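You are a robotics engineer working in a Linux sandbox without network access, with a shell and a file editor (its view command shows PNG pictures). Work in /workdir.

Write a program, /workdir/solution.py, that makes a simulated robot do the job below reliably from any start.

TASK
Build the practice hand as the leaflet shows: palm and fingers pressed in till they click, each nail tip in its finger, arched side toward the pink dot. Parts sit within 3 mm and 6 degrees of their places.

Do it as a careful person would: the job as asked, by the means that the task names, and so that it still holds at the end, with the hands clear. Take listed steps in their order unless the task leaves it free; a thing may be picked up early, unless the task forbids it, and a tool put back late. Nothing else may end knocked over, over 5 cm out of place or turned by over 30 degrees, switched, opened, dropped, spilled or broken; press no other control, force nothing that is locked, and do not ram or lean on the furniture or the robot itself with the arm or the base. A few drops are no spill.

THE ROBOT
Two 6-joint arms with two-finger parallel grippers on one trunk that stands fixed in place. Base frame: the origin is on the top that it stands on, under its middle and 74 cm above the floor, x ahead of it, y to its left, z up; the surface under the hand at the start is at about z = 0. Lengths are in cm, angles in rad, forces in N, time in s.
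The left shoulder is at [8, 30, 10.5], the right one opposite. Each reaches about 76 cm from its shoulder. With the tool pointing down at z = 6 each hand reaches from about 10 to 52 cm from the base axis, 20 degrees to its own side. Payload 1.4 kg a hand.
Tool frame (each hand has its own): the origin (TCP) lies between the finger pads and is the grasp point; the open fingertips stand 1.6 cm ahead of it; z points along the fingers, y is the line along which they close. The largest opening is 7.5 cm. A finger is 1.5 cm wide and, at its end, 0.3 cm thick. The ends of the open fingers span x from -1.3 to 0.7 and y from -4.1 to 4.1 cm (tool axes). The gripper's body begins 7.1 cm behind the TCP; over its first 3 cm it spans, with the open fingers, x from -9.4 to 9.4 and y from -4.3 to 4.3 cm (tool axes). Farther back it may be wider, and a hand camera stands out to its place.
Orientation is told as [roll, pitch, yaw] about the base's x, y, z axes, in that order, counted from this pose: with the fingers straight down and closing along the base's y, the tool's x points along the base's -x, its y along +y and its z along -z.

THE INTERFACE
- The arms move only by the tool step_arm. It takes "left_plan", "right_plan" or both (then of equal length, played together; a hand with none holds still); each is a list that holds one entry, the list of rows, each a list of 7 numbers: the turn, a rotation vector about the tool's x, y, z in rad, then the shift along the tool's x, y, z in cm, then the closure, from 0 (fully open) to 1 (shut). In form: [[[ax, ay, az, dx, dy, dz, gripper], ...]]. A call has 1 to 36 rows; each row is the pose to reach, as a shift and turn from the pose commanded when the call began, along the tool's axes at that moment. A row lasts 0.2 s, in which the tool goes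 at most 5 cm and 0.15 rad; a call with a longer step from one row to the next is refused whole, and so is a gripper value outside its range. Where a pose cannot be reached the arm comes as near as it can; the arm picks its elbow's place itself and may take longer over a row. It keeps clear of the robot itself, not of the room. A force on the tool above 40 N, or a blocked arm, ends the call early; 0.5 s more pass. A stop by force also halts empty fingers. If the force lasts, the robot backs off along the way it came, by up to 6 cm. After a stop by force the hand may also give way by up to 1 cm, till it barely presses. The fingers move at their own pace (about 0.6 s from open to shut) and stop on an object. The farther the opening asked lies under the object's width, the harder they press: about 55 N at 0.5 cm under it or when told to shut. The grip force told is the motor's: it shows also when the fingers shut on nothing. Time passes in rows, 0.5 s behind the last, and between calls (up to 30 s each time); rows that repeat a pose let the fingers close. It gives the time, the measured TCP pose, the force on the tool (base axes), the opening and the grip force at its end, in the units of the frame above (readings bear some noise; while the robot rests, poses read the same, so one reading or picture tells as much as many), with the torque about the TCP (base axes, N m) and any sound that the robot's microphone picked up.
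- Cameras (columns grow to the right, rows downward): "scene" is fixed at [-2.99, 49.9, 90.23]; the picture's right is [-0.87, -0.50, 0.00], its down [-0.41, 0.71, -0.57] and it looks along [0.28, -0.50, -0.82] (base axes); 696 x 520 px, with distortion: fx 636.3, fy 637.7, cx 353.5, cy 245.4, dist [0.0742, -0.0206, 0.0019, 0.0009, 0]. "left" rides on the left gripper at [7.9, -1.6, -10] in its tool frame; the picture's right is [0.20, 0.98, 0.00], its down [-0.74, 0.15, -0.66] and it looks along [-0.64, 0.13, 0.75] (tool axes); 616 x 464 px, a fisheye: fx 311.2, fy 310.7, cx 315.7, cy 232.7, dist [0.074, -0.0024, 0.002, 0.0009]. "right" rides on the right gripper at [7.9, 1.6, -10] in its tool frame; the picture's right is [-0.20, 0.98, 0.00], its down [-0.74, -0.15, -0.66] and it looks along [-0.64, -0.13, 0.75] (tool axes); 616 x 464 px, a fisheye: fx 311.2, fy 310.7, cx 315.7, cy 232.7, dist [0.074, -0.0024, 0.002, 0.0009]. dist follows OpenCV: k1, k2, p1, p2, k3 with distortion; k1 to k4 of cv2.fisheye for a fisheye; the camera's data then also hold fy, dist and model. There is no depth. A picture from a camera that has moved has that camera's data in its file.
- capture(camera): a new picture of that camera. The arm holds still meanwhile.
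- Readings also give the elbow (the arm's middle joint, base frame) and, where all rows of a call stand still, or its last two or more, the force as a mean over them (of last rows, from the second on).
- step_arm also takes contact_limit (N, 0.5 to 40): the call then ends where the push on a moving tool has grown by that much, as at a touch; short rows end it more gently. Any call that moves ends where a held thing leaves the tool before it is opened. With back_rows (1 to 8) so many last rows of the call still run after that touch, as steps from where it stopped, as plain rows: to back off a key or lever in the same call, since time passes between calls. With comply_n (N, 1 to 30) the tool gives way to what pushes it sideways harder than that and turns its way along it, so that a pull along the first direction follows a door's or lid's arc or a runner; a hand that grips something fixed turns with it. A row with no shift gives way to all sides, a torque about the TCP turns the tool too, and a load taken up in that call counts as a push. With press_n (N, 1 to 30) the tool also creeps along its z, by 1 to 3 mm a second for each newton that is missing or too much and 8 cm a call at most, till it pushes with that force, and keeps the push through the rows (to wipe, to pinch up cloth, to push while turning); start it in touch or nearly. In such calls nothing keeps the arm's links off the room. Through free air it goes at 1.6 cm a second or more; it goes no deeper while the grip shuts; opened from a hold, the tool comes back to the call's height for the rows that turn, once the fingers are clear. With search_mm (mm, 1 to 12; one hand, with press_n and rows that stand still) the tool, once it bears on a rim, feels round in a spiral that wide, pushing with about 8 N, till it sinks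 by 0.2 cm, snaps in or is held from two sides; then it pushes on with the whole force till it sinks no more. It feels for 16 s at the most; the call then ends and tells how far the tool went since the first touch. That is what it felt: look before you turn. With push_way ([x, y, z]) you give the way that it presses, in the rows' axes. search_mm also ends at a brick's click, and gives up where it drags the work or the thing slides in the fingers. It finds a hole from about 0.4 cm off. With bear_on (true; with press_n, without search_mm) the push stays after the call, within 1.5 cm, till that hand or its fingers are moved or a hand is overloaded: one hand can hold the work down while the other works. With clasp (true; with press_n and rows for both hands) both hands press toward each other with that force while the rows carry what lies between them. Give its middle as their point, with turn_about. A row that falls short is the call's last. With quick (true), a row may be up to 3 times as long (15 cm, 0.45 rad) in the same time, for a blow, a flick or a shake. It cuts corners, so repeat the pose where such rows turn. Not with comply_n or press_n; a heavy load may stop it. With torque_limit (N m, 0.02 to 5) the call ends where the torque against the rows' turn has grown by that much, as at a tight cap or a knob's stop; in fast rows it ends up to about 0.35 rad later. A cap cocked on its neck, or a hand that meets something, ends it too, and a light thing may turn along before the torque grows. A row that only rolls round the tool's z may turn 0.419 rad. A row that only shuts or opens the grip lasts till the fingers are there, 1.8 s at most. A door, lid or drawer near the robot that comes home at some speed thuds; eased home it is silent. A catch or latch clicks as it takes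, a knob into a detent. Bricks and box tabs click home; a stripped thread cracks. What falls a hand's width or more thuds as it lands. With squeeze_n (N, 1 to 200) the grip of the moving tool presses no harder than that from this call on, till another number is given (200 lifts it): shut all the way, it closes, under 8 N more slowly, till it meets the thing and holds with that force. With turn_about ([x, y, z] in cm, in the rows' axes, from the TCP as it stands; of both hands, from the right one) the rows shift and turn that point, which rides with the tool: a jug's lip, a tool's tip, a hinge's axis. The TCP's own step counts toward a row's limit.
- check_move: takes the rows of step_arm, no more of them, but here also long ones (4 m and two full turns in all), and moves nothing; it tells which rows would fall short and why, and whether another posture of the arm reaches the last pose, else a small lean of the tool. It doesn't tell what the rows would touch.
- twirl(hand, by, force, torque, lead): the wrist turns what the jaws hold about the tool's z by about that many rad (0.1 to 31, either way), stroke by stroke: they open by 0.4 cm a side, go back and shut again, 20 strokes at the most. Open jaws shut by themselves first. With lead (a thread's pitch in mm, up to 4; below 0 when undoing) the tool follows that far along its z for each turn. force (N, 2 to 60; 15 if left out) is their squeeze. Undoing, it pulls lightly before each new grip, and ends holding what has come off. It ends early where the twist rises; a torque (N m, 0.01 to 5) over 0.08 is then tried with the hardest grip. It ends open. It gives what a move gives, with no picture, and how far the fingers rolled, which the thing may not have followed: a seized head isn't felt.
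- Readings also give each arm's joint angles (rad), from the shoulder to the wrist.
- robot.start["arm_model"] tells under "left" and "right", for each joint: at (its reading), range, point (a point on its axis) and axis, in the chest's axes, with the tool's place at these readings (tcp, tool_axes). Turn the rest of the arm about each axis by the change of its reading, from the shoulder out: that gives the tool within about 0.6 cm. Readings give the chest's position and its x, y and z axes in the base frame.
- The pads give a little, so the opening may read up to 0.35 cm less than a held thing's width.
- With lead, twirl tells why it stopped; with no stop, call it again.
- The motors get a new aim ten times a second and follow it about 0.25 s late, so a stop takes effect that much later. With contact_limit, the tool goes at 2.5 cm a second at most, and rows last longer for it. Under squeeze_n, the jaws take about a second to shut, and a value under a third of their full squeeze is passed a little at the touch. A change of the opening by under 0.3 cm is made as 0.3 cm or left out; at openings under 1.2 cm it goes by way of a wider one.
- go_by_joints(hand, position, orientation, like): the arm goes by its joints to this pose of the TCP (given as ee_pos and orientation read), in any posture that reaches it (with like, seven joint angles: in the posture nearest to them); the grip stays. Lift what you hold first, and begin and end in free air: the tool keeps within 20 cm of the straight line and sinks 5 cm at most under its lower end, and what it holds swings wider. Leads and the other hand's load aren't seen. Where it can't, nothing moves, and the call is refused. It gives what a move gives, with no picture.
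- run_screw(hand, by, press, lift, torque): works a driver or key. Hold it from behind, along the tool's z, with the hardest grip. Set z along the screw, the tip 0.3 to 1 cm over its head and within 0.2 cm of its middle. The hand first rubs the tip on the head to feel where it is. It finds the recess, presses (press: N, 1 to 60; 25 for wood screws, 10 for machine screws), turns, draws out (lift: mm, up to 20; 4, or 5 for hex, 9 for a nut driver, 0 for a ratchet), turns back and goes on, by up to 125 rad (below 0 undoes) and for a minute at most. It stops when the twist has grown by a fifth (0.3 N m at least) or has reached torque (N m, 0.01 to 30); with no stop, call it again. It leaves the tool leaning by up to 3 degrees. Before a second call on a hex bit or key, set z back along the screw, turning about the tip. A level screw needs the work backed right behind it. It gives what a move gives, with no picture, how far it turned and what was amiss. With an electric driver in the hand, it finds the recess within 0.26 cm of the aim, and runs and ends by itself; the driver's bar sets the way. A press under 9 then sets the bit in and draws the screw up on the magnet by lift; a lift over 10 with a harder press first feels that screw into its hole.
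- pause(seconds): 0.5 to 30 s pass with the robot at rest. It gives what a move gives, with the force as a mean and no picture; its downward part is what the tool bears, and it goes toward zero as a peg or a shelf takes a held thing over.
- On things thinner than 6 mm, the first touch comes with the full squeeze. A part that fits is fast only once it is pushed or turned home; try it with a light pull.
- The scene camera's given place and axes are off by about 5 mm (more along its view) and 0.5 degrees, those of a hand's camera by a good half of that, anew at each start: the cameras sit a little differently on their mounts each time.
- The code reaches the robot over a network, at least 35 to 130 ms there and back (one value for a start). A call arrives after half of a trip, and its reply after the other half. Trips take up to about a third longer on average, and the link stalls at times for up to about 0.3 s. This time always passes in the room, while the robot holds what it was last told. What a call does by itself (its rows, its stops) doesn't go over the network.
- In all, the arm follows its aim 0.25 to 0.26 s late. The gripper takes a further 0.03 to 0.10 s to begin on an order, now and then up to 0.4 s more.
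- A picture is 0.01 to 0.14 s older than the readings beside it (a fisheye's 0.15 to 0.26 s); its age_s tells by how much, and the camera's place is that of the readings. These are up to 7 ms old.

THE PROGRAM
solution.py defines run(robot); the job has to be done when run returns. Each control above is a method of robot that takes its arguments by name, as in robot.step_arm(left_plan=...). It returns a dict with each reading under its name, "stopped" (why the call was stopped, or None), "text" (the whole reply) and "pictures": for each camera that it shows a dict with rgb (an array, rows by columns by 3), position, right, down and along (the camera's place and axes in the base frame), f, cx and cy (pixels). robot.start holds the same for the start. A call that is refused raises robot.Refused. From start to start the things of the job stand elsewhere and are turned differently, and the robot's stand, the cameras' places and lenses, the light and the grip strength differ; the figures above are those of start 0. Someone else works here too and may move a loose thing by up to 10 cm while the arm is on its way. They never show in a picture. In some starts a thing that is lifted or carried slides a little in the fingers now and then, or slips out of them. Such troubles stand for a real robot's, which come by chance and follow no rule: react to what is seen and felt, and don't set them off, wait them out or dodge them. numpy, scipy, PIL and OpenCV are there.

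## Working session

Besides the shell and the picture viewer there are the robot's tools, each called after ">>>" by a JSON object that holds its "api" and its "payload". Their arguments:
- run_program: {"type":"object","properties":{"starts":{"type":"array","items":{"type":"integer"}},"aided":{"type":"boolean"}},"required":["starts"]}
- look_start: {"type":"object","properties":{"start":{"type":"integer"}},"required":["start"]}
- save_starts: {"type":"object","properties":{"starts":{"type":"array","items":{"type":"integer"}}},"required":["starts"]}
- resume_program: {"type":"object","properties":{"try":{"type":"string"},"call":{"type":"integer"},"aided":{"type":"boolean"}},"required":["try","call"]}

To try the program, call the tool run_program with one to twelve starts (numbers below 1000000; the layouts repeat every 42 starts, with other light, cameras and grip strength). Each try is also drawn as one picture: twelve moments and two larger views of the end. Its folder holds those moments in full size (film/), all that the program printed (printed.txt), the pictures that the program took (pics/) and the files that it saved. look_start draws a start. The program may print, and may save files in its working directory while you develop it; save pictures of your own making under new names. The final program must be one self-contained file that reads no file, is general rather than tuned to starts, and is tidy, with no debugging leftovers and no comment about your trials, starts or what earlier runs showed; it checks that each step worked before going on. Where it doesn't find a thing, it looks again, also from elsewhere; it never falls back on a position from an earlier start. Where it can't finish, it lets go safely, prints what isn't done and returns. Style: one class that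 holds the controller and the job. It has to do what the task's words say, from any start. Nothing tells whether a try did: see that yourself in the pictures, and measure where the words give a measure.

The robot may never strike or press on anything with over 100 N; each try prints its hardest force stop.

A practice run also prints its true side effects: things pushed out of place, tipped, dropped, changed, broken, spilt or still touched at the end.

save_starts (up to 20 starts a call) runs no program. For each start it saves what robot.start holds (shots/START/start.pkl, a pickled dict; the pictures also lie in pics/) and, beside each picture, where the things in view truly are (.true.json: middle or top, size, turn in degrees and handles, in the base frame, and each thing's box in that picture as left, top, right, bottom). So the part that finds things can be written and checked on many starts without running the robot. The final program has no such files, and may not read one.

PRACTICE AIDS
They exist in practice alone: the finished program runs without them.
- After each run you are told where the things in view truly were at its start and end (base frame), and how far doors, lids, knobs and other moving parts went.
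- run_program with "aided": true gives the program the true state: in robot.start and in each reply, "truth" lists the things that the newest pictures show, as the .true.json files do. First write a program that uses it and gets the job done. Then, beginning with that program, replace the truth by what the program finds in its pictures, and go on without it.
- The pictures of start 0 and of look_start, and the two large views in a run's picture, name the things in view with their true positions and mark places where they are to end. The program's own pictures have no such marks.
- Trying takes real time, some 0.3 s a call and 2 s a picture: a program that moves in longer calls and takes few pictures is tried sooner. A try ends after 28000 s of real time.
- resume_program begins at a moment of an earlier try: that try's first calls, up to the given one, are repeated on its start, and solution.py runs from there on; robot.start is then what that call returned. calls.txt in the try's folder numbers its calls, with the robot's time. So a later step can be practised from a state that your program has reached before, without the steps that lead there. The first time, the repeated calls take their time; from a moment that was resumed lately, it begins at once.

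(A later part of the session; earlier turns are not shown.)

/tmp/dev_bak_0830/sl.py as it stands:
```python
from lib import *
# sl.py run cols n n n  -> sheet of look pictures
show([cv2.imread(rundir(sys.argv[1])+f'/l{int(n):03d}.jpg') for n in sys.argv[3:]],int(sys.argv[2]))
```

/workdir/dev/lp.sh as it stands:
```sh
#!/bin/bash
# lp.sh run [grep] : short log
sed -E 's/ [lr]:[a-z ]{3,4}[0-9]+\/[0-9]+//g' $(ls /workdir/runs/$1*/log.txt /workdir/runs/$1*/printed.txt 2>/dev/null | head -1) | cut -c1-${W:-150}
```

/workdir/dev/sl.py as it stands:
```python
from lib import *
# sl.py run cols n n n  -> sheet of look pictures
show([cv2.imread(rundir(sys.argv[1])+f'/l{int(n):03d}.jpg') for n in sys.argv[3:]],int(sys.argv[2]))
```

>>> {"api": "run_program", "payload": {"starts": [7,13,1,5,4,16], "aided": true}}

```text
start 7: the program ran to its end; ended at 646 s after 308 calls; force stops 0; side effects: none; picture: runs/029_start7/film.png
truly, at the start (base frame, cm): wrist piece middle [15.8, 24.2, 1.5], turned -80.0 degrees; yellow nail tip middle [27.3, 1.9, 2.2], turned -87.0 degrees; purple nail tip middle [27.9, -11.7, 2.2], turned -87.0 degrees; blue nail tip middle [27.7, -8.3, 2.2], turned -87.0 degrees; red nail tip middle [27.6, -4.9, 2.2], turned -87.0 degrees; palm middle [33.9, 39.3, 1.7], turned -149.0 degrees; long finger middle [43.8, -20.7, 5.3], turned -67.0 degrees; medium finger middle [39.0, -9.1, 4.8], turned -67.0 degrees; medium finger middle [42.2, -16.8, 4.8], turned -67.0 degrees; short finger middle [44.3, 3.8, 0.9], turned -111.0 degrees; thumb middle [15.9, -6.8, 0.9], turned -129.0 degrees; hand stand middle [36.0, 15.0, 3.8], turned -90.0 degrees; finger rack middle [40.6, -12.9, 0.9], turned -67.0 degrees; tip rack middle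 [27.6, -4.9, 0.7], turned -87.0 degrees; practice hand leaflet middle [68.1, -16.7, 13.3], turned -81.0 degrees
truly, at the end (base frame, cm): wrist cuff middle [36.0, 15.0, 1.9], turned -89.0 degrees; wrist piece middle [36.0, 15.0, 3.9], turned -91.0 degrees; yellow nail tip middle [27.3, 1.9, 2.2], turned -87.0 degrees; purple nail tip middle [27.9, -11.7, 2.2], turned -87.0 degrees; teal nail tip middle [27.4, -1.5, 2.2], turned -87.0 degrees; blue nail tip middle [27.7, -8.3, 2.2], turned -87.0 degrees; red nail tip middle [27.6, -4.9, 2.2], turned -87.0 degrees; palm middle [58.1, -28.1, 1.7], turned -2.0 degrees; long finger middle [43.8, -20.7, 5.3], turned -67.0 degrees; medium finger middle [39.0, -9.1, 4.8], turned -67.0 degrees; medium finger middle [42.2, -16.8, 4.8], turned -67.0 degrees; short finger middle [44.3, 3.8, 0.9], turned -111.0 degrees; hand stand middle [36.0, 15.0, 3.8], turned -90.0 degrees
palm: the palm isn't where it was
palm: the palm isn't where it was
palm: the palm isn't where it was
palm: the palm isn't where it was
palm: the palm isn't where it was
palm: the palm isn't where it was
palm: the right arm was stopped: stopped in row 11 (right hand): the held thing left the tool; the commanded p
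palm: the palm isn't where it was
palm: the palm isn't where it was
palm: the palm isn't where it was
palm: the palm isn't where it was
palm: the palm isn't where it was
the palm couldn't be put in its place
Not done: palm, index finger, middle finger, ring finger, thumb, short finger, red nail, purple nail, yellow n
== checkpoint wrist piece: call 168 t=347

start 13: the program ran to its end; ended at 1202 s after 709 calls; force stops 0; side effects: none; picture: runs/029_start13/film.png
truly, at the start (base frame, cm): wrist cuff middle [48.3, 33.2, 0.5], turned 93.0 degrees; wrist piece middle [31.2, 45.7, 1.5], turned 27.0 degrees; yellow nail tip middle [34.7, 3.4, 2.2], turned -99.0 degrees; purple nail tip middle [32.5, -10.0, 2.2], turned -99.0 degrees; teal nail tip middle [34.2, 0.1, 2.2], turned -99.0 degrees; blue nail tip middle [33.1, -6.6, 2.2], turned -99.0 degrees; red nail tip middle [33.6, -3.3, 2.2], turned -99.0 degrees; palm middle [15.4, 49.2, 1.7], turned -139.0 degrees; long finger middle [41.4, -6.9, 5.3], turned -103.0 degrees; medium finger middle [44.2, 5.3, 4.8], turned -103.0 degrees; medium finger middle [42.3, -2.9, 4.8], turned -103.0 degrees; short finger middle [15.3, 5.0, 0.9], turned -47.0 degrees; thumb middle [49.2, 20.1, 0.9], turned -171.0 degrees; hand stand middle [36.0, 25.0, 3.8], turned -90.0 degrees; tip rack middle [33.6, -3.3, 0.7], turned -99.0 degrees; finger rack middle [43.3, 1.2, 0.9], turned -103.0 degrees
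truly, at the end (base frame, cm): wrist cuff middle [36.0, 25.0, 1.9], turned 91.0 degrees; wrist piece middle [36.0, 25.0, 3.9], turned -89.0 degrees; yellow nail tip middle [34.7, 3.4, 2.2], turned -99.0 degrees; purple nail tip middle [32.5, -10.0, 2.2], turned -99.0 degrees; teal nail tip middle [34.2, 0.1, 2.2], turned -99.0 degrees; blue nail tip middle [33.1, -6.6, 2.2], turned -99.0 degrees; red nail tip middle [33.6, -3.3, 2.2], turned -99.0 degrees; palm middle [36.1, 26.3, 9.4], turned -93.0 degrees; long finger middle [36.1, 26.1, 17.1], turned -93.0 degrees; medium finger middle [36.2, 28.3, 16.4], turned -94.0 degrees; medium finger middle [42.3, -3.0, 4.8], turned -103.0 degrees; short finger middle [15.3, 5.0, 0.9], turned -47.0 degrees; thumb middle [49.2, 20.1, 0.9], turned -171.0 degrees; hand stand middle [36.0, 25.0, 3.8], turned -90.0 degrees
the middle finger couldn't be put in its place
Not done: middle finger, ring finger, thumb, short finger, red nail, purple nail, yellow nail, teal nail, blue
== checkpoint index finger: call 291 t=526

start 1: the program ran to its end; ended at 1375 s after 512 calls; force stops 0; side effects: none; picture: runs/029_start1/film.png
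truly, at the start (base frame, cm): wrist cuff middle [47.4, 7.4, 0.5], turned 66.0 degrees; wrist piece middle [42.4, 28.6, 1.5], turned 21.0 degrees; yellow nail tip middle [29.1, -11.0, 2.2], turned -85.0 degrees; purple nail tip middle [30.4, -24.5, 2.2], turned -85.0 degrees; teal nail tip middle [29.4, -14.3, 2.2], turned -85.0 degrees; blue nail tip middle [30.1, -21.1, 2.2], turned -85.0 degrees; red nail tip middle [29.7, -17.7, 2.2], turned -85.0 degrees; palm middle [18.5, -3.5, 1.7], turned -30.0 degrees; long finger middle [40.9, -25.4, 5.3], turned -98.0 degrees; medium finger middle [42.7, -12.9, 4.8], turned -98.0 degrees; medium finger middle [41.5, -21.2, 4.8], turned -98.0 degrees; short finger middle [49.7, -18.3, 0.9], turned 159.0 degrees; thumb middle [30.9, 27.3, 0.9], turned 23.0 degrees; finger rack middle [42.1, -17.1, 0.9], turned -98.0 degrees; tip rack middle [29.7, -17.7, 0.7], turned -85.0 degrees; hand stand middle [36.0, 5.0, 3.8], turned -90.0 degrees
truly, at the end (base frame, cm): wrist piece middle [36.0, 5.0, 3.9], turned -92.0 degrees; palm middle [18.5, -3.5, 1.7], turned -30.0 degrees; long finger middle [40.9, -25.4, 5.3], turned -98.0 degrees; medium finger middle [42.7, -12.9, 4.8], turned -98.0 degrees; medium finger middle [41.5, -21.2, 4.8], turned -98.0 degrees; short finger middle [49.7, -18.3, 0.9], turned 159.0 degrees; thumb middle [30.9, 27.3, 0.9], turned 23.0 degrees; tip rack middle [29.7, -17.7, 0.7], turned -85.0 degrees; finger rack middle [42.1, -17.1, 0.9], turned -98.0 degrees
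wrist piece: the wrist piece didn't stay in its place
wrist piece: the wrist piece wasn't found
wrist piece: the wrist piece wasn't found
wrist piece: the wrist piece wasn't found
wrist piece: the wrist piece wasn't found
the wrist piece couldn't be put in its place
Not done: wrist piece, palm, index finger, middle finger, ring finger, thumb, short finger, red nail, purple n
== checkpoint cuff: call 109 t=222

start 5: the program ran to its end; ended at 470 s after 203 calls; force stops 0; side effects: none; picture: runs/029_start5/film.png
truly, at the start (base frame, cm): wrist cuff middle [4.1, 11.6, 0.5], turned 76.0 degrees; wrist piece middle [10.9, -7.1, 1.5], turned -6.0 degrees; yellow nail tip middle [36.3, -20.6, 2.2], turned -19.0 degrees; purple nail tip middle [49.2, -25.0, 2.2], turned -19.0 degrees; teal nail tip middle [39.5, -21.7, 2.2], turned -19.0 degrees; blue nail tip middle [46.0, -23.9, 2.2], turned -19.0 degrees; red nail tip middle [42.7, -22.8, 2.2], turned -19.0 degrees; palm middle [14.7, 7.4, 1.7], turned 30.0 degrees; long finger middle [53.4, -19.5, 5.3], turned -52.0 degrees; medium finger middle [45.6, -9.6, 4.8], turned -52.0 degrees; medium finger middle [50.8, -16.2, 4.8], turned -52.0 degrees; short finger middle [61.7, -12.8, 0.9], turned 105.0 degrees; thumb middle [46.6, 6.7, 0.9], turned -142.0 degrees; tip rack middle [42.7, -22.8, 0.7], turned -19.0 degrees; finger rack middle [48.2, -12.9, 0.9], turned -52.0 degrees; hand stand middle [29.0, 0.7, 3.8], turned -45.0 degrees
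truly, at the end (base frame, cm): wrist cuff middle [2.0, 12.7, 0.5], turned 66.0 degrees; wrist piece middle [10.9, -7.1, 1.5], turned -6.0 degrees; yellow nail tip middle [36.3, -20.6, 2.2], turned -19.0 degrees; purple nail tip middle [49.2, -25.0, 2.2], turned -19.0 degrees; teal nail tip middle [39.5, -21.7, 2.2], turned -19.0 degrees; blue nail tip middle [46.0, -23.9, 2.2], turned -19.0 degrees; red nail tip middle [42.7, -22.8, 2.2], turned -19.0 degrees; palm middle [14.7, 7.4, 1.7], turned 30.0 degrees; long finger middle [53.4, -19.5, 5.3], turned -52.0 degrees; medium finger middle [45.6, -9.6, 4.8], turned -52.0 degrees; medium finger middle [50.8, -16.2, 4.8], turned -52.0 degrees; short finger middle [61.7, -12.8, 0.9], turned 105.0 degrees; tip rack middle [42.7, -22.8, 0.7], turned -19.0 degrees
cuff: the right arm was stopped: None
cuff: the right arm was stopped: None
cuff: the right arm was stopped: None
cuff: the right arm was stopped: None
cuff: the right arm was stopped: None
cuff: the right arm was stopped: None
cuff: the right arm was stopped: None
cuff: the right arm was stopped: None
cuff: the right arm was stopped: None
cuff: the right arm was stopped: None
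cuff: the right arm was stopped: None
cuff: the right arm was stopped: None
the cuff couldn't be put in its place
Not done: cuff, wrist piece, palm, index finger, middle finger, ring finger, thumb, short finger, red nail, pu
== checkpoint survey: call 131 t=354

start 4: the program ran to its end; ended at 1400 s after 771 calls; force stops 2, the hardest at 40 N; side effects: none; picture: runs/029_start4/film.png
truly, at the start (base frame, cm): wrist cuff middle [34.9, 40.8, 0.5], turned -5.0 degrees; wrist piece middle [24.4, 16.1, 1.5], turned 47.0 degrees; yellow nail tip middle [29.8, -15.7, 2.2], turned -98.0 degrees; purple nail tip middle [27.8, -29.1, 2.2], turned -98.0 degrees; teal nail tip middle [29.3, -19.1, 2.2], turned -98.0 degrees; blue nail tip middle [28.3, -25.8, 2.2], turned -98.0 degrees; red nail tip middle [28.8, -22.4, 2.2], turned -98.0 degrees; palm middle [44.0, 24.1, 1.7], turned -141.0 degrees; long finger middle [41.4, -24.7, 5.3], turned -84.0 degrees; medium finger middle [40.1, -12.2, 4.8], turned -84.0 degrees; medium finger middle [41.0, -20.5, 4.8], turned -84.0 degrees; short finger middle [49.5, -14.5, 0.9], turned 128.0 degrees; thumb middle [24.2, 4.2, 0.9], turned -119.0 degrees; finger rack middle [40.6, -16.4, 0.9], turned -84.0 degrees; tip rack middle [28.8, -22.4, 0.7], turned -98.0 degrees; practice hand leaflet middle [65.9, -28.4, 13.3], turned -89.0 degrees
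truly, at the end (base frame, cm): wrist cuff middle [38.3, 7.0, 1.9], turned -117.0 degrees; wrist piece middle [38.3, 7.0, 3.9], turned -118.0 degrees; yellow nail tip middle [29.8, -15.7, 2.2], turned -98.0 degrees; purple nail tip middle [27.8, -29.1, 2.2], turned -98.0 degrees; teal nail tip middle [29.3, -19.1, 2.2], turned -98.0 degrees; blue nail tip middle [28.3, -25.8, 2.2], turned -98.0 degrees; red nail tip middle [28.8, -22.4, 2.2], turned -98.0 degrees; palm middle [38.9, 8.1, 9.4], turned -118.0 degrees; long finger middle [38.8, 7.9, 16.9], turned -117.0 degrees; medium finger middle [39.8, 9.9, 16.4], turned -115.0 degrees; medium finger middle [37.8, 6.0, 16.4], turned -118.0 degrees; short finger middle [22.3, 9.9, 0.9], turned -38.0 degrees; thumb middle [41.3, 12.7, 11.8], turned -117.0 degrees; tip rack middle [28.8, -22.4, 0.7], turned -98.0 degrees; finger rack middle [40.6, -16.3, 0.9], turned -85.0 degrees
short finger: the left arm didn't get all the way
short finger: the right arm was stopped: None
short finger: the left arm didn't get all the way
short finger: the left arm can't go to its rest
short finger: the jaws don't get to the short finger
short finger: the left arm didn't get all the way
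short finger: the left arm didn't get all the way
short finger: the left arm didn't get all the way
short finger: the left arm was stopped: None
short finger: the jaws don't get to the short finger
short finger: the jaws don't get to the short finger
short finger: the palm isn't where it was
the short finger couldn't be put in its place
Not done: short finger, red nail, purple nail, yellow nail, teal nail, blue nail
== checkpoint thumb: call 460 t=784

start 16: the program ran to its end; ended at 2043 s after 1328 calls; force stops 0; side effects: ph ring is still touched; picture: runs/029_start16/film.png
truly, at the start (base frame, cm): wrist cuff middle [22.7, 21.3, 0.5], turned 14.0 degrees; wrist piece middle [33.2, 34.9, 1.5], turned -65.0 degrees; yellow nail tip middle [21.1, 8.5, 2.2], turned -76.0 degrees; purple nail tip middle [24.5, -4.6, 2.2], turned -76.0 degrees; teal nail tip middle [22.0, 5.2, 2.2], turned -76.0 degrees; blue nail tip middle [23.7, -1.3, 2.2], turned -76.0 degrees; red nail tip middle [22.8, 1.9, 2.2], turned -76.0 degrees; palm middle [44.9, 29.9, 1.7], turned -78.0 degrees; long finger middle [45.6, -12.4, 5.3], turned -69.0 degrees; medium finger middle [41.1, -0.6, 4.8], turned -69.0 degrees; medium finger middle [44.1, -8.5, 4.8], turned -69.0 degrees; short finger middle [45.9, -24.5, 0.9], turned 118.0 degrees; thumb middle [24.4, -16.0, 0.9], turned 97.0 degrees; hand stand middle [36.0, 15.0, 3.8], turned -90.0 degrees; finger rack middle [42.6, -4.5, 0.9], turned -69.0 degrees; tip rack middle [22.8, 1.9, 0.7], turned -76.0 degrees
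truly, at the end (base frame, cm): wrist cuff middle [36.2, 15.4, 1.9], turned 89.0 degrees; wrist piece middle [36.3, 15.5, 3.9], turned -90.0 degrees; yellow nail tip middle [21.1, 8.5, 2.2], turned -76.0 degrees; purple nail tip middle [24.5, -4.6, 2.2], turned -76.0 degrees; teal nail tip middle [22.0, 5.2, 2.2], turned -76.0 degrees; blue nail tip middle [23.7, -1.3, 2.2], turned -76.0 degrees; red nail tip middle [22.8, 1.9, 2.2], turned -76.0 degrees; palm middle [36.3, 16.8, 9.4], turned -91.0 degrees; long finger middle [36.3, 16.6, 16.9], turned -90.0 degrees; medium finger middle [36.3, 18.8, 16.4], turned -89.0 degrees; medium finger middle [36.2, 14.2, 20.4], turned -90.0 degrees; short finger middle [45.9, -24.5, 0.9], turned 118.0 degrees; thumb middle [24.4, -16.0, 0.9], turned 97.0 degrees; hand stand middle [36.3, 15.5, 3.8], turned -91.0 degrees; tip rack middle [22.8, 1.9, 0.7], turned -76.0 degrees; finger rack middle [42.6, -4.9, 0.9], turned -70.0 degrees
ring finger: the ring finger doesn't go into its place
ring finger: the ring finger doesn't go into its place
ring finger: the ring finger doesn't go into its place
ring finger: the ring finger doesn't go into its place
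ring finger: the ring finger doesn't go into its place
ring finger: the ring finger doesn't go into its place
ring finger: the ring finger doesn't go into its place
ring finger: the ring finger doesn't go into its place
ring finger: the ring finger doesn't go into its place
the ring finger couldn't be put in its place
no way to set the ring finger down
no way to set the ring finger down
no way to set the ring finger down
Not done: ring finger, thumb, short finger, red nail, purple nail, yellow nail, teal nail, blue nail
== checkpoint middle finger: call 356 t=625
```

```bash
cd /workdir; W=170 dev/lp.sh 029_start7 | sed -n '1,200p' | awk '/checkpoint wrist piece/{f=1} f' | head -70; W=200 dev/lp.sh 029_start7 | grep errors
```

```text
== checkpoint wrist piece: call 168 t=347
      search 33 palm+2.5/80,2.1/69
      look 34 palm q0.80 try0 strain 1
pick palm left 3.9 tool z [ 0. -1. -0.] y [0.199 0.    0.98 ]
      look 35 palm q0.80 try0 strain 1
   close_in miss 2.2 [-0.014  0.872 -2.153]
   close_in miss 2.2 [-0.037 -1.87   1.249]
   close_in miss 0 [-0.206  1.128 -0.628]
   grasp width 6.51 6.55
      look 36 palm q0.78 try0 strain 0
handover
      look 37 palm q0.73 try0 strain 0
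      look 38 palm q0.76 try0 strain 5
   close_in miss 2.2 [ 0.344 -1.66  -1.693]
   close_in miss 0 [0.55  0.115 0.77 ]
   grasp width 3.07 3.0
      look 39 palm q0.75 try0 strain 2
      look 40 palm q0.78 try0 strain 9
      look 41 palm q0.76 try0 strain 12
   peck 0 miss (  3.3  -1.5  -2.4|-0.5 -0.8 -0.1) off (  3.4  -1.3   0.5|-0.5 -0.8 -0.1)
      look 42 palm q0.76 try0 strain 28
   peck 1 miss (  1.0   0.4  -3.3|-0.2 -0.6  0.2) off (  0.8  -0.1 -10.1|-0.3 -0.9  0.3)
      look 43 palm q0.74 try0 strain 17
   down (  0.1  -0.0   1.7|-0.4 -0.0 -0.2)
   press 5 off (  0.0   0.3   1.4| 0.1  0.1  0.0) [0.9, 1.4, 4.4] []
   press 10 off (  0.2   0.4   0.6| 0.1 -0.1 -0.0) [0.5, -0.2, 9.2] []
   press 15 off (  1.5   0.6  -0.7|-0.2 -0.3 -0.2) [-0.1, 1.7, 13.8] []
      ! 231 step_arm stopped in row 4 (right hand): the arm was blocked; the commanded pose is now the measured one {'stopped in row 4 (right hand)': 'the arm was blocked
   press 19 off (  0.9   0.3   0.4|-0.1 -0.0 -0.1) [0.4, -0.7, 1.8] []
      look 44 palm q0.74 try0 strain 16
   released (  0.2   0.1   2.0|-0.0  0.3  0.2) []
   push right 1.2 [-0.643  0.    -0.766] [-0. -1.  0.]
      look 45 palm q0.22 try5 strain 9
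palm: the palm isn't where it was
   push left 1.2 [ 0.483  0.129 -0.866] [ 0.259 -0.966  0.   ]
      look 46 palm q0.14 try5 strain 4
palm: the palm isn't where it was
   push right 1.5 [-0.483  0.129 -0.866] [0.259 0.966 0.   ]
      look 47 palm q0.28 try5 strain 5
palm: the palm isn't where it was
   push right 1.7 [ 0.     0.75  -0.661] [0.    0.661 0.75 ]
      look 48 palm q0.28 try5 strain 2
palm: the palm isn't where it was
   push left 2.0 [ 0.766 -0.    -0.643] [-0. -1.  0.]
      look 49 palm q0.15 try5 strain 4
palm: the palm isn't where it was
   push left 2.1 [-0.375  0.649 -0.661] [-0.331  0.573  0.75 ]
      look 50 palm q0.19 try5 strain 15
palm: the palm isn't where it was
   push right 2.2 [-0.433  0.25  -0.866] [-0.5   -0.866  0.   ]
      look 51 palm q0.20 try5 strain 6
palm: the palm isn't where it was
   push right 2.4 [-0.74  -0.198 -0.643] [ 0.259 -0.966  0.   ]
      look 52 palm q0.22 try5 strain 4
palm: the palm isn't where it was
   push left 2.6 [ 0.242  0.242 -0.94 ] [-0.707  0.707  0.   ]
      look 53 palm q0.27 try5 strain 2
palm: the palm isn't where it was
   push right 2.6 [-0.74   0.198 -0.643] [0.259 0.966 0.   ]
      ! 282 step_arm stopped in row 11 (right hand): the held thing left the tool; the commanded pose is now the measured one {'heard': 'thud', 'stopped in row 11 (right 
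palm: the right arm was stopped: stopped in row 11 (right hand): the held thing left the tool; the commanded pose is now the measured one
   push right 2.6 [-0.74   0.198 -0.643] [0.259 0.966 0.   ]
      look 54 palm q0.13 try5 strain 6
palm: the palm isn't where it was
   push left 2.6 [ 0.296  0.171 -0.94 ] [ 0.5   -0.866  0.   ]
      look 55 palm q0.12 try5 strain 4
palm: the palm isn't where it was
   push right 3.1 [ 0.     0.75  -0.661] [0.    0.661 0.75 ]
      look 56 palm q0.22 try5 strain 3
palm: the palm isn't where it was
errors stand:0.8,1 leafl:1.3,2 finge:1.1,2 tip r:0.7,2 wrist:0.5,2 palm:0.9,1 thumb:0.6,3 short:0.8,2
```

```bash
cd /workdir; W=170 dev/lp.sh '029_start1/../029_start1' 2>/dev/null | head -0; sed -E 's/ [lr]:[a-z ]{3,4}[0-9]+\/[0-9]+//g' runs/029_start1/log.txt | awk '/checkpoint cuff/{f=1} f' | head -40 | cut -c1-170; grep -A3 down runs/029_start1/log.txt | tail -4
```

```text
== checkpoint cuff: call 109 t=222
      search 19 wrist+2.5/82,2.5/82
      look 20 wrist  q0.82 try0 strain 0
pick wrist piece left 0.5 tool z [ 0.259  0.    -0.966] y [0. 1. 0.]
      look 21 wrist  q0.81 try0 strain 2
   close_in miss 2.2 [-1.303 -1.575  0.684]
   close_in miss 0 [0.778 0.123 0.176]
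   grasp width 3.91 4.02
      look 22 wrist  q0.80 try0 strain 1
      look 23 wrist  q0.75 try0 strain 6
      look 24 wrist  q0.75 try0 strain 5
   peck 0 miss ( -0.8   0.2  -2.4|-0.4  0.2  0.0) off (  0.1  -0.4   0.9|-0.3  0.3 -0.3)
      look 25 wrist  q0.75 try0 strain 2
   peck 1 miss (  0.1  -1.4   4.8| 0.0 -0.2  0.1) off ( -0.0  -1.2  -1.7| 0.0 -0.4 -0.1)
      look 26 wrist  q0.75 try0 strain 3
   peck 2 miss (  0.0  -0.1   4.9| 0.3 -0.1  0.1) off ( -0.1  -0.3  -1.7| 0.2 -0.0  0.1)
      look 27 wrist  q0.75 try0 strain 1
   peck 3 miss ( -0.5   0.3   4.9| 0.2 -0.0 -0.1) off ( -0.5   0.4  -1.6| 0.3  0.0 -0.1)
      look 28 wrist  q0.75 try0 strain 1
   peck 4 miss (  1.1   0.4   3.8| 0.3 -0.4  0.0) off (  1.0   0.3  -2.8| 0.2 -0.5 -0.0)
      look 29 wrist  q0.76 try0 strain 2
   down (  2.3   0.4  32.1| 2.3 -2.2 -1.3)
      look 30 wrist  q0.28 try5 strain 4
wrist piece: the wrist piece didn't stay in its place
      search 31 wrist-1.4/31,1.4/31 palm+2.2/100,2.2/80 thumb+2.5/100,1.5/42 short+2.5/100,1.4/32
      search 32 wrist-1.3/27,1.2/23 palm+2.3/80,2.3/80 thumb+2.5/100,1.9/61 short+2.5/100,1.5/37
      search 33 wrist-1.7/54,1.7/53 palm+2.5/82,2.5/82 thumb+2.5/100,1.6/50 short+2.5/100,1.6/46
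      search 34 palm+2.5/100 thumb+2.5/100 short+2.5/100
      search 35 palm+2.5/100 thumb+2.5/100,1.6/45 short+2.5/100,1.5/46
      search 36 palm+2.5/100 thumb+2.5/100,2.3/72 short+2.5/80,2.5/79
      search 37 wrist-1.6/57,1.5/54 palm+2.5/100 thumb+2.5/100,1.9/60 short+2.5/100,1.7/47
      search 38 palm+2.5/100 thumb+2.5/80,2.5/80 short+2.5/100,1.9/53
      search 39 palm+2.5/100 thumb+2.5/100,2.1/70 short+2.5/100,2.0/69
      search 40 palm+2.5/100 thumb+2.5/100 short+2.5/100
      search 41 palm+2.5/100 thumb+2.5/100 short+2.5/100
      search 42 palm+2.5/100 thumb+2.5/100,2.1/63 short+2.5/100,2.4/73
      search 43 palm+2.5/100 thumb+2.5/100 short+2.5/100
      search 44 palm+2.5/100 thumb+2.5/100 short+2.5/100
      search 45 palm+2.5/100 thumb+2.5/100,1.5/56 short+2.5/100,1.6/60
      search 46 palm+2.5/100 thumb+2.5/100,2.4/78 short+2.5/100,2.1/60
   down (  2.3   0.4  32.1| 2.3 -2.2 -1.3)
      look 30 wrist  q0.28 try5 strain 4 l:stan81/237 l:cuff71/144 l:wris29/233
wrist piece: the wrist piece didn't stay in its place
      search 31 wrist-1.4/31,1.4/31 palm+2.2/100,2.2/80 thumb+2.5/100,1.5/42 short+2.5/100,1.4/32
```

```bash
cd /workdir; grep -n "stopped in row\|! " runs/029_start7/log.txt | cut -c1-420 | head; cd dev; sed -i 's#def rundir(run): return sorted(glob.glob(f./workdir/runs/{run}\*.))\[0\]#def rundir(run): return sorted(glob.glob(f"/workdir/runs/{run}*"))[0]#' lib.py; python sl.py 029_start7 2 43 44 45 47 49 56
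```

```text
1:      ! 3 step_arm None {'right hand out of reach, approached as far as the arm can': 'row 2 (row 2: joint 4 at its end (1 is at the shoulder); short by 0.5 cm and 0.0 rad)'}
92:      ! 231 step_arm stopped in row 4 (right hand): the arm was blocked; the commanded pose is now the measured one {'stopped in row 4 (right hand)': 'the arm was blocked; the commanded pose is now the measured one'}
124:      ! 282 step_arm stopped in row 11 (right hand): the held thing left the tool; the commanded pose is now the measured one {'heard': 'thud', 'stopped in row 11 (right hand)': 'the held thing left the tool; the commanded pose is now the measured one'}
125:palm: the right arm was stopped: stopped in row 11 (right hand): the held thing left the tool; the commanded pose is now the measured one
```

View /workdir/out/a.png

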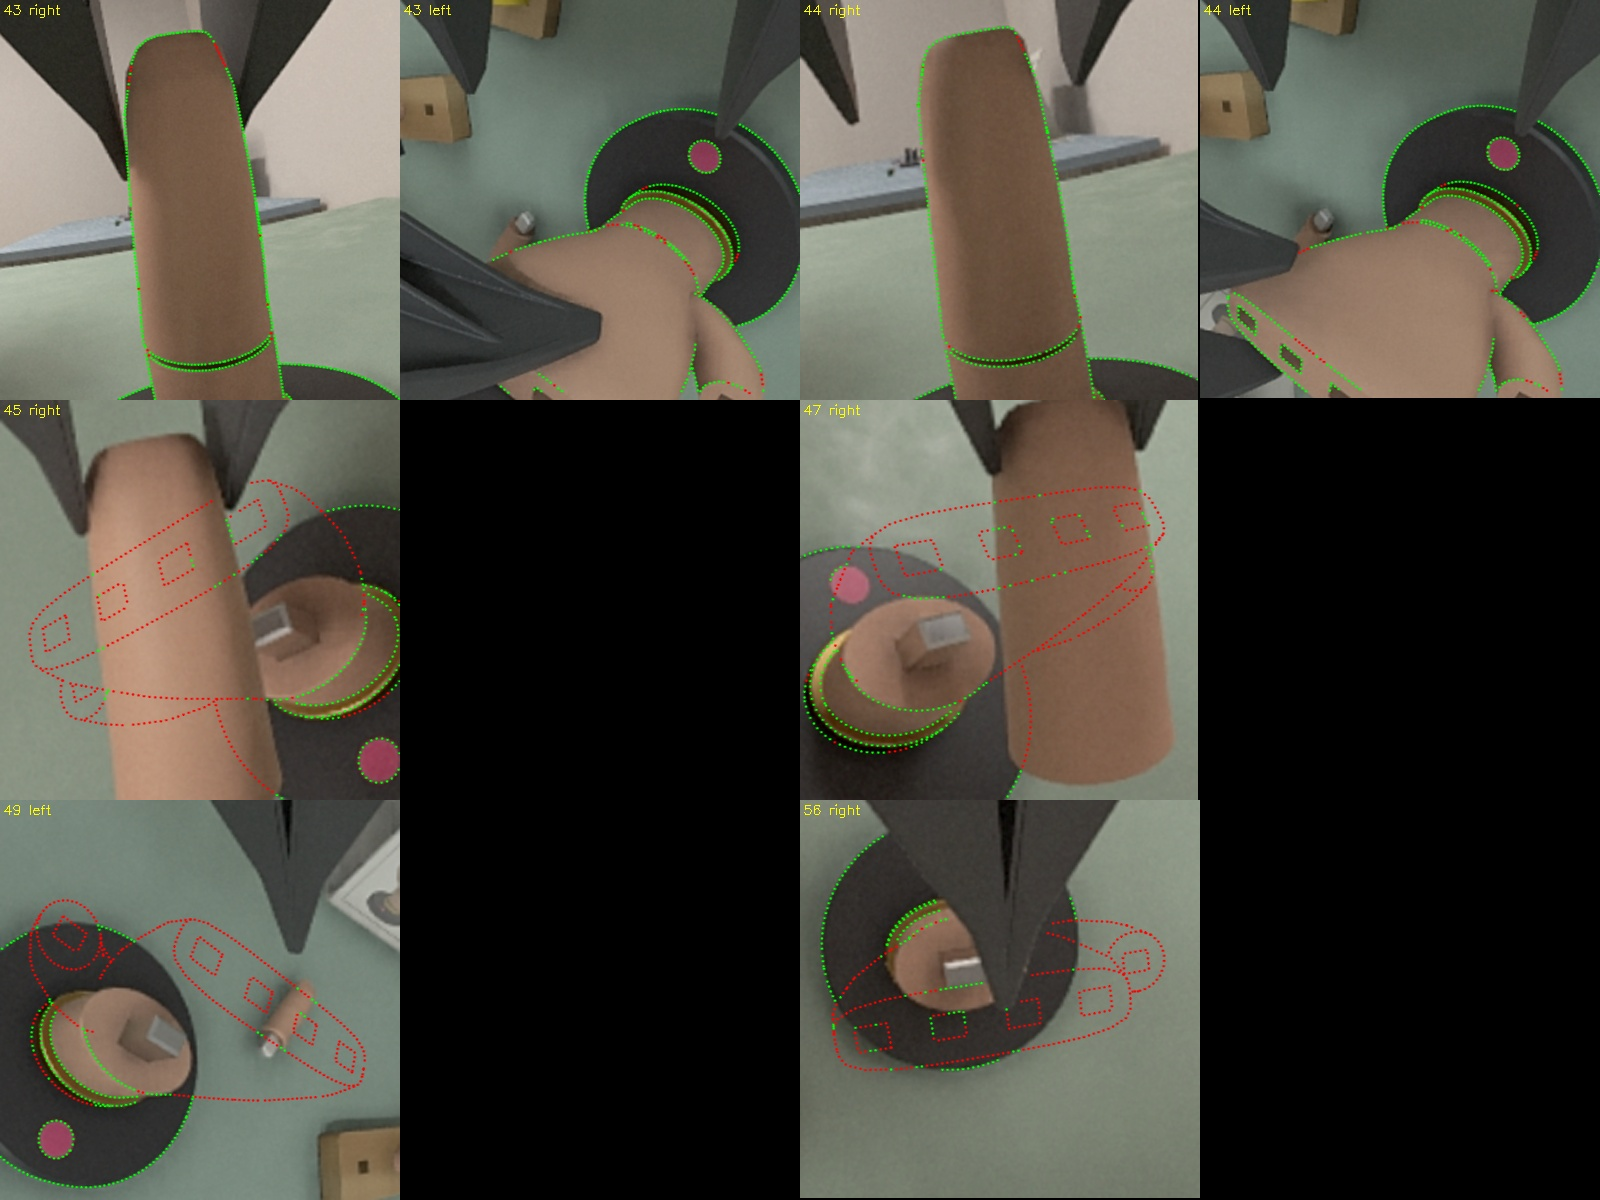

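```bash
cd /workdir; sed -n '226,233p' runs/029_start7/calls.txt | cut -c1-600; ls runs/029_start7 | grep -v '^l0'; sed -E 's/ [lr]:[a-z ]{3,4}[0-9]+\/[0-9]+//g' runs/029_start13/log.txt | awk '/checkpoint wrist piece/{f=1} f' | head -100 | cut -c1-150
```

```text
226 458.8 s capture
227 458.9 s capture
228 460.6 s step_arm
229 461.9 s step_arm
230 463.4 s step_arm
231 465.3 s step_arm
232 466.1 s go_by_joints
233 467.7 s step_arm
c_cuff.pkl
c_survey.pkl
c_wrist_piece.pkl
calls.txt
film
film.png
log.txt
pics
printed.txt
solution.py
== checkpoint wrist piece: call 151 t=287
      search 34 palm+2.5/77,2.4/77
      look 35 palm q0.77 try0 strain 11
pick palm left 4.0 tool z [ 0. -1. -0.] y [0.199 0.    0.98 ]
      look 36 palm q0.78 try0 strain 5
   close_in miss 2.2 [-1.545 -0.231 -0.675]
   close_in miss 0 [ 0.928  0.507 -0.172]
   grasp width 6.63 6.55
      look 37 palm q0.78 try0 strain 0
handover
      look 38 palm q0.78 try0 strain 0
      look 39 palm q0.75 try0 strain 4
   close_in miss 2.2 [-1.12  -1.781 -0.217]
   close_in miss 0 [-0.063  0.681 -0.286]
   grasp width 3.12 3.0
      look 40 palm q0.74 try0 strain 4
handover
      look 41 palm q0.74 try0 strain 0
      look 42 palm q0.77 try0 strain 3
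   close_in miss 2.2 [ 2.788  0.474 -0.491]
   close_in miss 2.2 [ 0.419 -0.257 -0.928]
   close_in miss 0 [ 0.568  1.011 -0.711]
   close_in miss 0 [0.977 0.317 1.462]
   grasp width 6.63 6.55
      look 43 palm q0.74 try0 strain 4
      look 44 palm q0.77 try0 strain 18
      look 45 palm q0.78 try0 strain 8
   peck 0 miss ( -0.8   1.5  -2.9|-0.2  0.5  0.7) off ( -1.0   1.2   0.3|-0.2  0.6  0.6)
      look 46 palm q0.75 try0 strain 14
   peck 1 miss (  0.0   1.2  -0.7|-0.2 -0.4  0.1) off (  0.1  -0.8  -7.3|-0.7 -0.3 -1.6)
      look 47 palm q0.75 try1 strain 41
   down ( -0.3  -0.4   1.7| 0.2 -0.4 -2.4)
   press 5 off (  0.5   0.8   1.8| 0.4 -0.0 -0.0) [-2.0, 1.6, 6.2] []
   press 10 off ( -0.2   1.4   1.7| 0.7  0.2  0.0) [-2.3, 1.7, 11.9] []
   press 15 off ( -2.1   2.6   1.3| 1.6  1.2  0.2) [-2.1, 0.7, 15.8] []
   press 19 off ( -2.6   2.8   0.8| 1.8  1.6  0.2) [-0.4, 0.8, 16.1] []
   press 23 off ( -2.5   2.5  -0.6| 1.7  1.7  0.1) [-1.6, 1.2, 21.2] []
      ! 235 step_arm None {'heard': 'snap'}
   press 27 off ( -5.4   5.3  -3.2| 4.5  5.1  0.1) [-2.4, -0.5, 21.2] ['snap']
      look 48 palm q0.73 try0 strain 13
   released ( -0.1  -0.2   0.5| 0.2 -0.0 -2.2) ['snap']
== checkpoint palm: call 241 t=439
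      look 49 finger q0.80 try0 strain 1
      look 50 index  q0.71 try0 strain 0
pick index finger left 0.5 tool z [ 0.     0.5   -0.866] y [-1.  0.  0.]
      look 51 finger q0.84 try0 strain 5
   close_in miss 2.2 [-2.247 -2.686 -1.393]
   close_in miss 2.2 [ 1.957  0.568 -1.001]
   close_in miss 0 [-0.867 -0.387  0.965]
   grasp width 1.68 1.8
      look 52 index  q0.73 try0 strain 1
      look 53 index  q0.75 try0 strain 12
      look 54 index  q0.74 try0 strain 6
   peck 0 miss (  0.1   1.0  -1.2|-0.2  0.2  0.0) off (  0.3   1.1   2.0|-0.2 -0.1  0.4)
      look 55 index  q0.71 try0 strain 6
   peck 1 miss ( -0.1  -0.5  -0.6| 0.1  0.1  0.1) off (  0.0  -0.2  -7.2| 0.1  0.1  0.2)
      look 56 index  q0.70 try0 strain 21
   down (  0.0  -0.1   1.7| 0.8  0.3 -0.2)
   press 5 off ( -0.1   0.1   1.6|-0.1  0.0 -0.0) [1.7, 1.5, 8.0] []
   press 10 off (  0.3   0.2   1.6|-0.1 -0.0 -0.0) [1.2, -0.8, 11.0] []
   press 15 off (  0.1  -0.4   1.5|-0.2 -0.0 -0.0) [0.0, 0.7, 16.2] []
   press 19 off ( -0.3  -1.4  -1.8|-0.8  0.0  0.0) [0.8, 0.6, 19.3] []
      ! 285 step_arm None {'heard': 'snap'}
   press 23 off ( -0.4  -1.9  -4.7|-1.1  0.0  0.0) [1.2, 0.7, 21.7] ['snap']
      look 57 index  q0.73 try0 strain 7
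   released (  0.1  -0.3   0.4| 0.0 -0.0 -1.9) ['snap']
== checkpoint index finger: call 291 t=526
pick middle finger right 1.9 tool z [-0.75   0.433 -0.5  ] y [-0.5   -0.866  0.   ]
      look 58 finger q0.83 try0 strain 5
   close_in miss 2.2 [-1.268 -2.318 -0.329]
   close_in miss 0 [-0.224 -0.444 -0.809]
   grasp width 1.71 1.8
      look 59 middle q0.78 try0 strain 0
      look 60 middle q0.73 try0 strain 13
      look 61 middle q0.73 try0 strain 10
   peck 0 miss ( -1.1  -1.2  -3.7|-0.1 -0.2  0.2) off ( -1.2  -1.4  -0.4|-0.2 -0.3  0.1)
      look 62 middle q0.73 try0 strain 11
   peck 1 miss (  0.1  -0.4  -4.2|-0.1 -0.6  0.2) off (  0.0  -0.3 -10.4|-0.1 -0.8  0.2)
      look 63 middle q0.74 try0 strain 7
   down ( -0.6   0.0   1.5| 0.2  0.2  0.2)
   press 5 off ( -0.4  -1.6   0.5|-0.0  0.0  0.1) [-0.9, -2.0, 3.7] []
   press 10 off (  0.1  -3.3  -0.6|-0.2 -0.1  0.2) [2.1, 3.2, 12.5] []
      ! 327 step_arm stopped in row 4 (right hand): the arm was blocked; the commanded pose is now the measured one {'stopped in row 4 (right hand)': 
   press 15 off ( -0.0  -1.4   0.1|-0.1  0.1  0.1) [0.6, 1.2, 1.4] []
      look 64 middle q0.69 try1 strain 60
   released ( -0.7  -0.0   0.9|-0.0  0.2  0.6) []
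   push right 2.1 [-0.74   0.198 -0.643] [0.259 0.966 0.   ]
      look 65 middle q0.70 try0 strain 5
   close_in miss 2.2 [ 1.005 -2.486 -2.551]
   close_in miss 2.2 [ 1.437 -2.359  2.427]
   close_in miss 0 [ 1.481  1.395 -0.169]
   close_in miss 0 [-0.243  3.536 -0.134]
   close_in miss 0 [-0.003  0.5   -1.216]
   press 5 off ( -3.4  -0.2   0.2| 0.2  0.7  0.2) [-2.2, -4.6, 1.8] []
      ! 351 step_arm stopped in row 4 (right hand): the arm was blocked (hand on something outside); the commanded pose is now the measured one {'stop
   press 10 off (  0.4  -1.5   0.3|-0.1 -0.0  0.1) [0.0, 1.9, 1.6] []
      look 66 middle q0.71 try0 strain 2
   released ( -0.1   0.2   0.8| 0.2 -0.6 -0.7) []
   push right 2.2 [-0.74   0.198 -0.643] [0.259 0.966 0.   ]
      look 67 middle q0.71 try0 strain 5
```

```bash
cd /workdir; sed -E 's/ [lr]:[a-z ]{3,4}[0-9]+\/[0-9]+//g' runs/029_start5/log.txt | awk '/checkpoint survey/{f=1} f' | head -44 | cut -c1-330
```

```text
== checkpoint survey: call 131 t=354
errors stand:1.1,1 finge:1.0,1 tip r:0.9,2 cuff:1.5,0 wrist:1.0,1 palm:1.2,1 thumb:1.5,2 short:1.1,169
      search 28 cuff+2.2/76,2.2/76
      look 29 cuff q0.76 try0 strain 0
shove left 1.1 [-5.21  -1.539  0.   ] (  0.9 -23.1   0.0| 0.0 -0.0 -48.1)
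      look 30 cuff q0.80 try0 strain 1
   close_in miss 2.2 [ 0.095  1.634 -0.548]
   close_in miss 0 [ 0.452 -0.26  -0.141]
      search 31 cuff+2.4/76,2.3/76
      look 32 cuff q0.76 try0 strain 8
pick cuff right 1.3 tool z [ 0.  0. -1.] y [0. 1. 0.]
      ! 153 step_arm None {'right hand out of reach, approached as far as the arm can': 'row 22 (row 22: the arm would meet the other arm; short by 1.3 cm and 0.017 rad)', 'the right forearm leant on something, up to 8 N': ''}
cuff: the right arm was stopped: None
pick cuff right 2.5 tool z [ 0.  0. -1.] y [0. 1. 0.]
      ! 156 step_arm None {'right hand out of reach, approached as far as the arm can': 'row 1 (row 1: the arm would meet the other arm; short by 0.5 cm and 0.017 rad)'}
cuff: the right arm was stopped: None
pick cuff right 3.7 tool z [ 0.  0. -1.] y [0. 1. 0.]
      ! 159 step_arm None {'right hand out of reach, approached as far as the arm can': 'row 1 (row 1: the arm would meet the other arm; short by 0.6 cm and 0.017 rad)'}
cuff: the right arm was stopped: None
pick cuff right 4.9 tool z [ 0.  0. -1.] y [0. 1. 0.]
      ! 162 step_arm None {'right hand out of reach, approached as far as the arm can': 'row 1 (row 1: the arm would meet the other arm; short by 0.6 cm and 0.017 rad)'}
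cuff: the right arm was stopped: None
pick cuff right 6.1 tool z [ 0.  0. -1.] y [0. 1. 0.]
      ! 165 step_arm None {'right hand out of reach, approached as far as the arm can': 'row 1 (row 1: the arm would meet the other arm; short by 0.6 cm and 0.017 rad)'}
cuff: the right arm was stopped: None
pick cuff right 7.3 tool z [ 0.  0. -1.] y [0. 1. 0.]
      ! 168 step_arm None {'right hand out of reach, approached as far as the arm can': 'row 1 (row 1: the arm would meet the other arm; short by 0.6 cm and 0.017 rad)'}
cuff: the right arm was stopped: None
pick cuff right 8.4 tool z [ 0.  0. -1.] y [0. 1. 0.]
      ! 171 step_arm None {'right hand out of reach, approached as far as the arm can': 'row 1 (row 1: the arm would meet the other arm; short by 0.6 cm and 0.017 rad)'}
cuff: the right arm was stopped: None
pick cuff right 9.6 tool z [ 0.  0. -1.] y [0. 1. 0.]
      ! 174 step_arm None {'right hand out of reach, approached as far as the arm can': 'row 1 (row 1: the arm would meet the other arm; short by 0.6 cm and 0.017 rad)'}
cuff: the right arm was stopped: None
pick cuff right 10.8 tool z [ 0.  0. -1.] y [0. 1. 0.]
      ! 177 step_arm None {'right hand out of reach, approached as far as the arm can': 'row 1 (row 1: the arm would meet the other arm; short by 0.6 cm and 0.017 rad)'}
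cuff: the right arm was stopped: None
pick cuff right 12.0 tool z [ 0.  0. -1.] y [0. 1. 0.]
      ! 180 step_arm None {'right hand out of reach, approached as far as the arm can': 'row 1 (row 1: the arm would meet the other arm; short by 0.6 cm and 0.017 rad)'}
cuff: the right arm was stopped: None
pick cuff right 13.2 tool z [ 0.  0. -1.] y [0. 1. 0.]
      ! 183 step_arm None {'right hand out of reach, approached as far as the arm can': 'row 1 (row 1: the arm would meet the other arm; short by 0.6 cm and 0.017 rad)'}
cuff: the right arm was stopped: None
pick cuff right 14.4 tool z [ 0.  0. -1.] y [0. 1. 0.]
```

```bash
cd /workdir; sed -E 's/ [lr]:[a-z ]{3,4}[0-9]+\/[0-9]+//g' runs/029_start4/log.txt | awk '/checkpoint thumb/{f=1} f' | head -60 | cut -c1-330; grep -c . runs/029_start4/log.txt;  grep "checkpoint\|released\|press" runs/029_start4/log.txt | head -60 | cut -c1-120
```

```text
== checkpoint thumb: call 460 t=784
      search 78 short+2.5/81,2.5/80
      look 79 short  q0.79 try0 strain 0
pick short finger right 5.0 tool z [ 0.     0.966 -0.259] y [ 1. -0.  0.]
      look 80 short  q0.75 try0 strain 2
   close_in miss 2.2 [ 0.889 -0.999 -1.286]
   close_in miss 0 [-1.734 -2.068 -0.825]
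   close_in miss 0 [1.273 0.532 0.669]
   grasp width 1.71 1.8
      look 81 short  q0.72 try0 strain 2
handover
      look 82 short  q0.76 try0 strain 2
      look 83 short  q0.76 try0 strain 7
   close_in miss 2.2 [-0.905  0.119 -7.984]
   close_in miss 2.2 [-0.781  0.112 -7.873]
   close_in miss 2.2 [-0.547 -0.85  -8.035]
   close_in miss 0 [ -0.661  -2.235 -31.117]
   close_in miss 0 [ -0.221  -1.574 -30.567]
   close_in miss 0 [ -0.834  -0.497 -29.558]
      ! 501 step_arm stopped in row 7 (right hand): the arm was blocked (hand on the other arm); the commanded pose is now the measured one {'stopped in row 7 (right hand)': 'the arm was blocked (hand on the other arm); the commanded pose is now the measured one'}
short finger: the left arm didn't get all the way
handover
      look 84 short  q0.76 try0 strain 1
      look 85 short  q0.65 try0 strain 16
   close_in miss 2.2 [ 1.34  -2.726 -9.114]
   close_in miss 2.2 [ 1.947  0.628 -8.479]
   close_in miss 2.2 [ 1.435  1.515 -8.34 ]
   close_in miss 0 [  0.254   2.115 -29.112]
   close_in miss 0 [  1.43    3.022 -28.075]
      ! 524 step_arm stopped in row 19 (left hand): the force on the tool passed its limit at 40 N (the readings are from after the stop) (hand on the other arm); the commanded pose is now the measured one {'stopped in row 19 (left hand)': 'the force on the tool passed its limit at 40 N (the readings are from after the stop) (ha
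short finger: the left arm didn't get all the way
handover
      ! 525 step_arm None {'right hand out of reach, approached as far as the arm can': 'row 13 (row 13: joint 4 at its end (1 is at the shoulder); short by 0.9 cm and 0.0 rad)'}
short finger: the right arm was stopped: None
handover
      look 86 short  q0.76 try0 strain 0
      look 87 short  q0.76 try0 strain 13
   close_in miss 2.2 [-1.738 -0.904 -7.986]
   close_in miss 2.2 [-0.987  0.623 -7.645]
   close_in miss 2.2 [-0.664  0.478 -7.865]
   close_in miss 0 [ -0.171  -0.692 -28.542]
   close_in miss 0 [  0.537  -0.255 -27.006]
   close_in miss 0 [  1.846  -0.143 -26.116]
      ! 549 step_arm None {'left hand out of reach, approached as far as the arm can': 'row 7 (row 7: the arm would meet the other arm; short by 0.7 cm and 0.017 rad)'}
short finger: the left arm didn't get all the way
handover
      ! 552 step_arm stopped in row 9 (left hand): the force on the tool passed its limit at 40 N (the readings are from after the stop); the commanded pose is now the measured one {'stopped in row 9 (left hand)': 'the force on the tool passed its limit at 40 N (the readings are from after the stop); the commanded pose is now th
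short finger: the left arm can't go to its rest
handover
      look 88 short  q0.76 try0 strain 0
      look 89 short  q0.77 try0 strain 3
   close_in miss 2.2 [-1.1   -3.272 -7.616]
   close_in miss 2.2 [ 4.467 -1.373 -8.968]
   close_in miss 2.2 [ 4.424 -1.563 -8.704]
   close_in miss 0 [  3.899  -3.361 -30.806]
   close_in miss 0 [  4.003  -2.23  -29.107]
   close_in miss 0 [  4.174   1.825 -25.023]
   close_in miss 0 [  7.186   1.504 -22.75 ]
   close_in miss 0 [  9.25    2.308 -21.777]
short finger: the jaws don't get to the short finger
407
== checkpoint survey: call 58 t=118
   released ( -0.3  -0.2  -0.2| 1.8 -1.2 -1.4) []
== checkpoint cuff: call 102 t=186
   released (  0.4   0.0  -0.2| 0.2 -0.6  1.3) []
== checkpoint wrist piece: call 142 t=251
   press 5 off ( -0.0   0.2   1.2| 0.1  0.0  0.0) [-0.3, 0.1, 4.2] []
   press 10 off (  0.5   0.4   0.9| 0.2 -0.1  0.0) [1.1, 0.1, 9.1] []
   press 15 off (  0.4  -1.7  -0.1|-0.0 -0.3  0.1) [-0.1, -0.4, 13.0] []
   press 19 off (  1.7  -1.2  -0.9|-0.0 -0.5  0.1) [-2.7, -1.4, 16.8] ['snap']
   released (  0.1   0.1   0.7| 0.2  0.1  0.2) ['snap']
== checkpoint palm: call 214 t=377
   press 5 off ( -0.4  -0.0   1.6| 0.2  0.1 -0.1) [-1.2, 1.8, 3.4] []
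   press 10 off (  0.3  -0.4   1.7| 0.3  0.2 -0.2) [-1.1, -0.2, 9.1] []
   press 15 off ( -1.0  -0.5   1.1| 0.2  0.4 -0.1) [0.4, -0.3, 15.5] []
   press 19 off ( -2.3  -0.2   0.5| 0.2  0.6  0.0) [-0.8, 0.8, 17.2] ['snap']
   released ( -0.3  -0.1   0.3| 0.1  0.0  2.7) ['snap']
== checkpoint index finger: call 270 t=470
   press 5 off (  1.2  -0.6   2.8| 0.1 -0.1 -0.0) [1.5, 1.8, 8.1] []
   press 10 off (  2.2   0.5   2.2| 0.2 -0.1 -0.1) [1.6, 1.6, 12.5] []
   press 15 off (  3.8   0.1   1.1| 0.1 -0.5 -0.2) [-0.6, -0.8, 13.4] []
   press 19 off (  3.6  -1.1  -0.1|-0.1 -0.7 -0.1) [-2.1, -2.6, 16.8] []
   press 23 off (  4.2  -1.4  -7.2|-0.7 -1.4 -0.1) [0.7, 0.4, 20.0] ['snap']
   released (  0.2  -0.2   0.2|-0.0  0.2  0.4) ['snap']
== checkpoint middle finger: call 322 t=549
   press 5 off (  0.6   0.1   1.0| 0.1 -0.2 -0.0) [-0.8, -1.3, 3.8] []
   press 10 off (  1.2   0.4   1.0| 0.1 -0.3 -0.0) [-0.9, -0.1, 9.0] []
   press 15 off (  1.7  -1.2   0.5|-0.0 -0.5 -0.0) [1.0, 1.1, 14.5] []
   press 19 off (  2.6  -2.0  -1.7|-0.2 -0.9  0.0) [2.2, 1.5, 19.1] ['snap']
   released (  0.1  -0.2   0.1| 0.0 -0.0 -0.2) ['snap']
== checkpoint ring finger: call 374 t=626
   press 5 off ( -0.5   0.5   1.3| 0.1  0.0  0.1) [1.1, -0.4, 6.5] []
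   press 10 off ( -1.4   1.4   1.2| 0.2  0.2  0.2) [1.5, -1.2, 11.2] []
   press 15 off ( -0.1  -0.4   1.2| 0.2  0.2  0.0) [0.4, -0.4, 14.2] []
   press 19 off ( -1.7  -0.2   0.7| 0.2  0.3  0.1) [0.9, 0.0, 19.4] []
   press 23 off ( -2.4  -2.2  -3.0|-0.4  0.6  0.1) [-0.6, -0.6, 21.0] ['snap']
   released ( -0.4   0.2   0.3| 0.2  0.1  0.5) ['snap']
== checkpoint thumb: call 460 t=784
```

```bash
cd /workdir; ls runs/029_start4/film runs/029_start4/pics | head -40; cd dev; python sl.py 029_start4 2 82 83 85 87
```

```text
runs/029_start4/film:
00_0s.png
01_40s.png
02_100s.png
03_162s.png
04_228s.png
05_323s.png
06_505s.png
07_699s.png
08_860s.png
09_1008s.png
10_1241s.png
11_1400s.png

runs/029_start4/pics:
000_left.json
000_left.png
000_right.json
000_right.png
000_scene.json
000_scene.png
006_left.json
006_left.png
007_right.json
007_right.png
009_left.json
009_left.png
010_right.json
010_right.png
014_left.json
014_left.png
017_left.json
017_left.png
021_left.json
021_left.png
025_left.json
025_left.png
029_left.json
029_left.png
033_left.json
```

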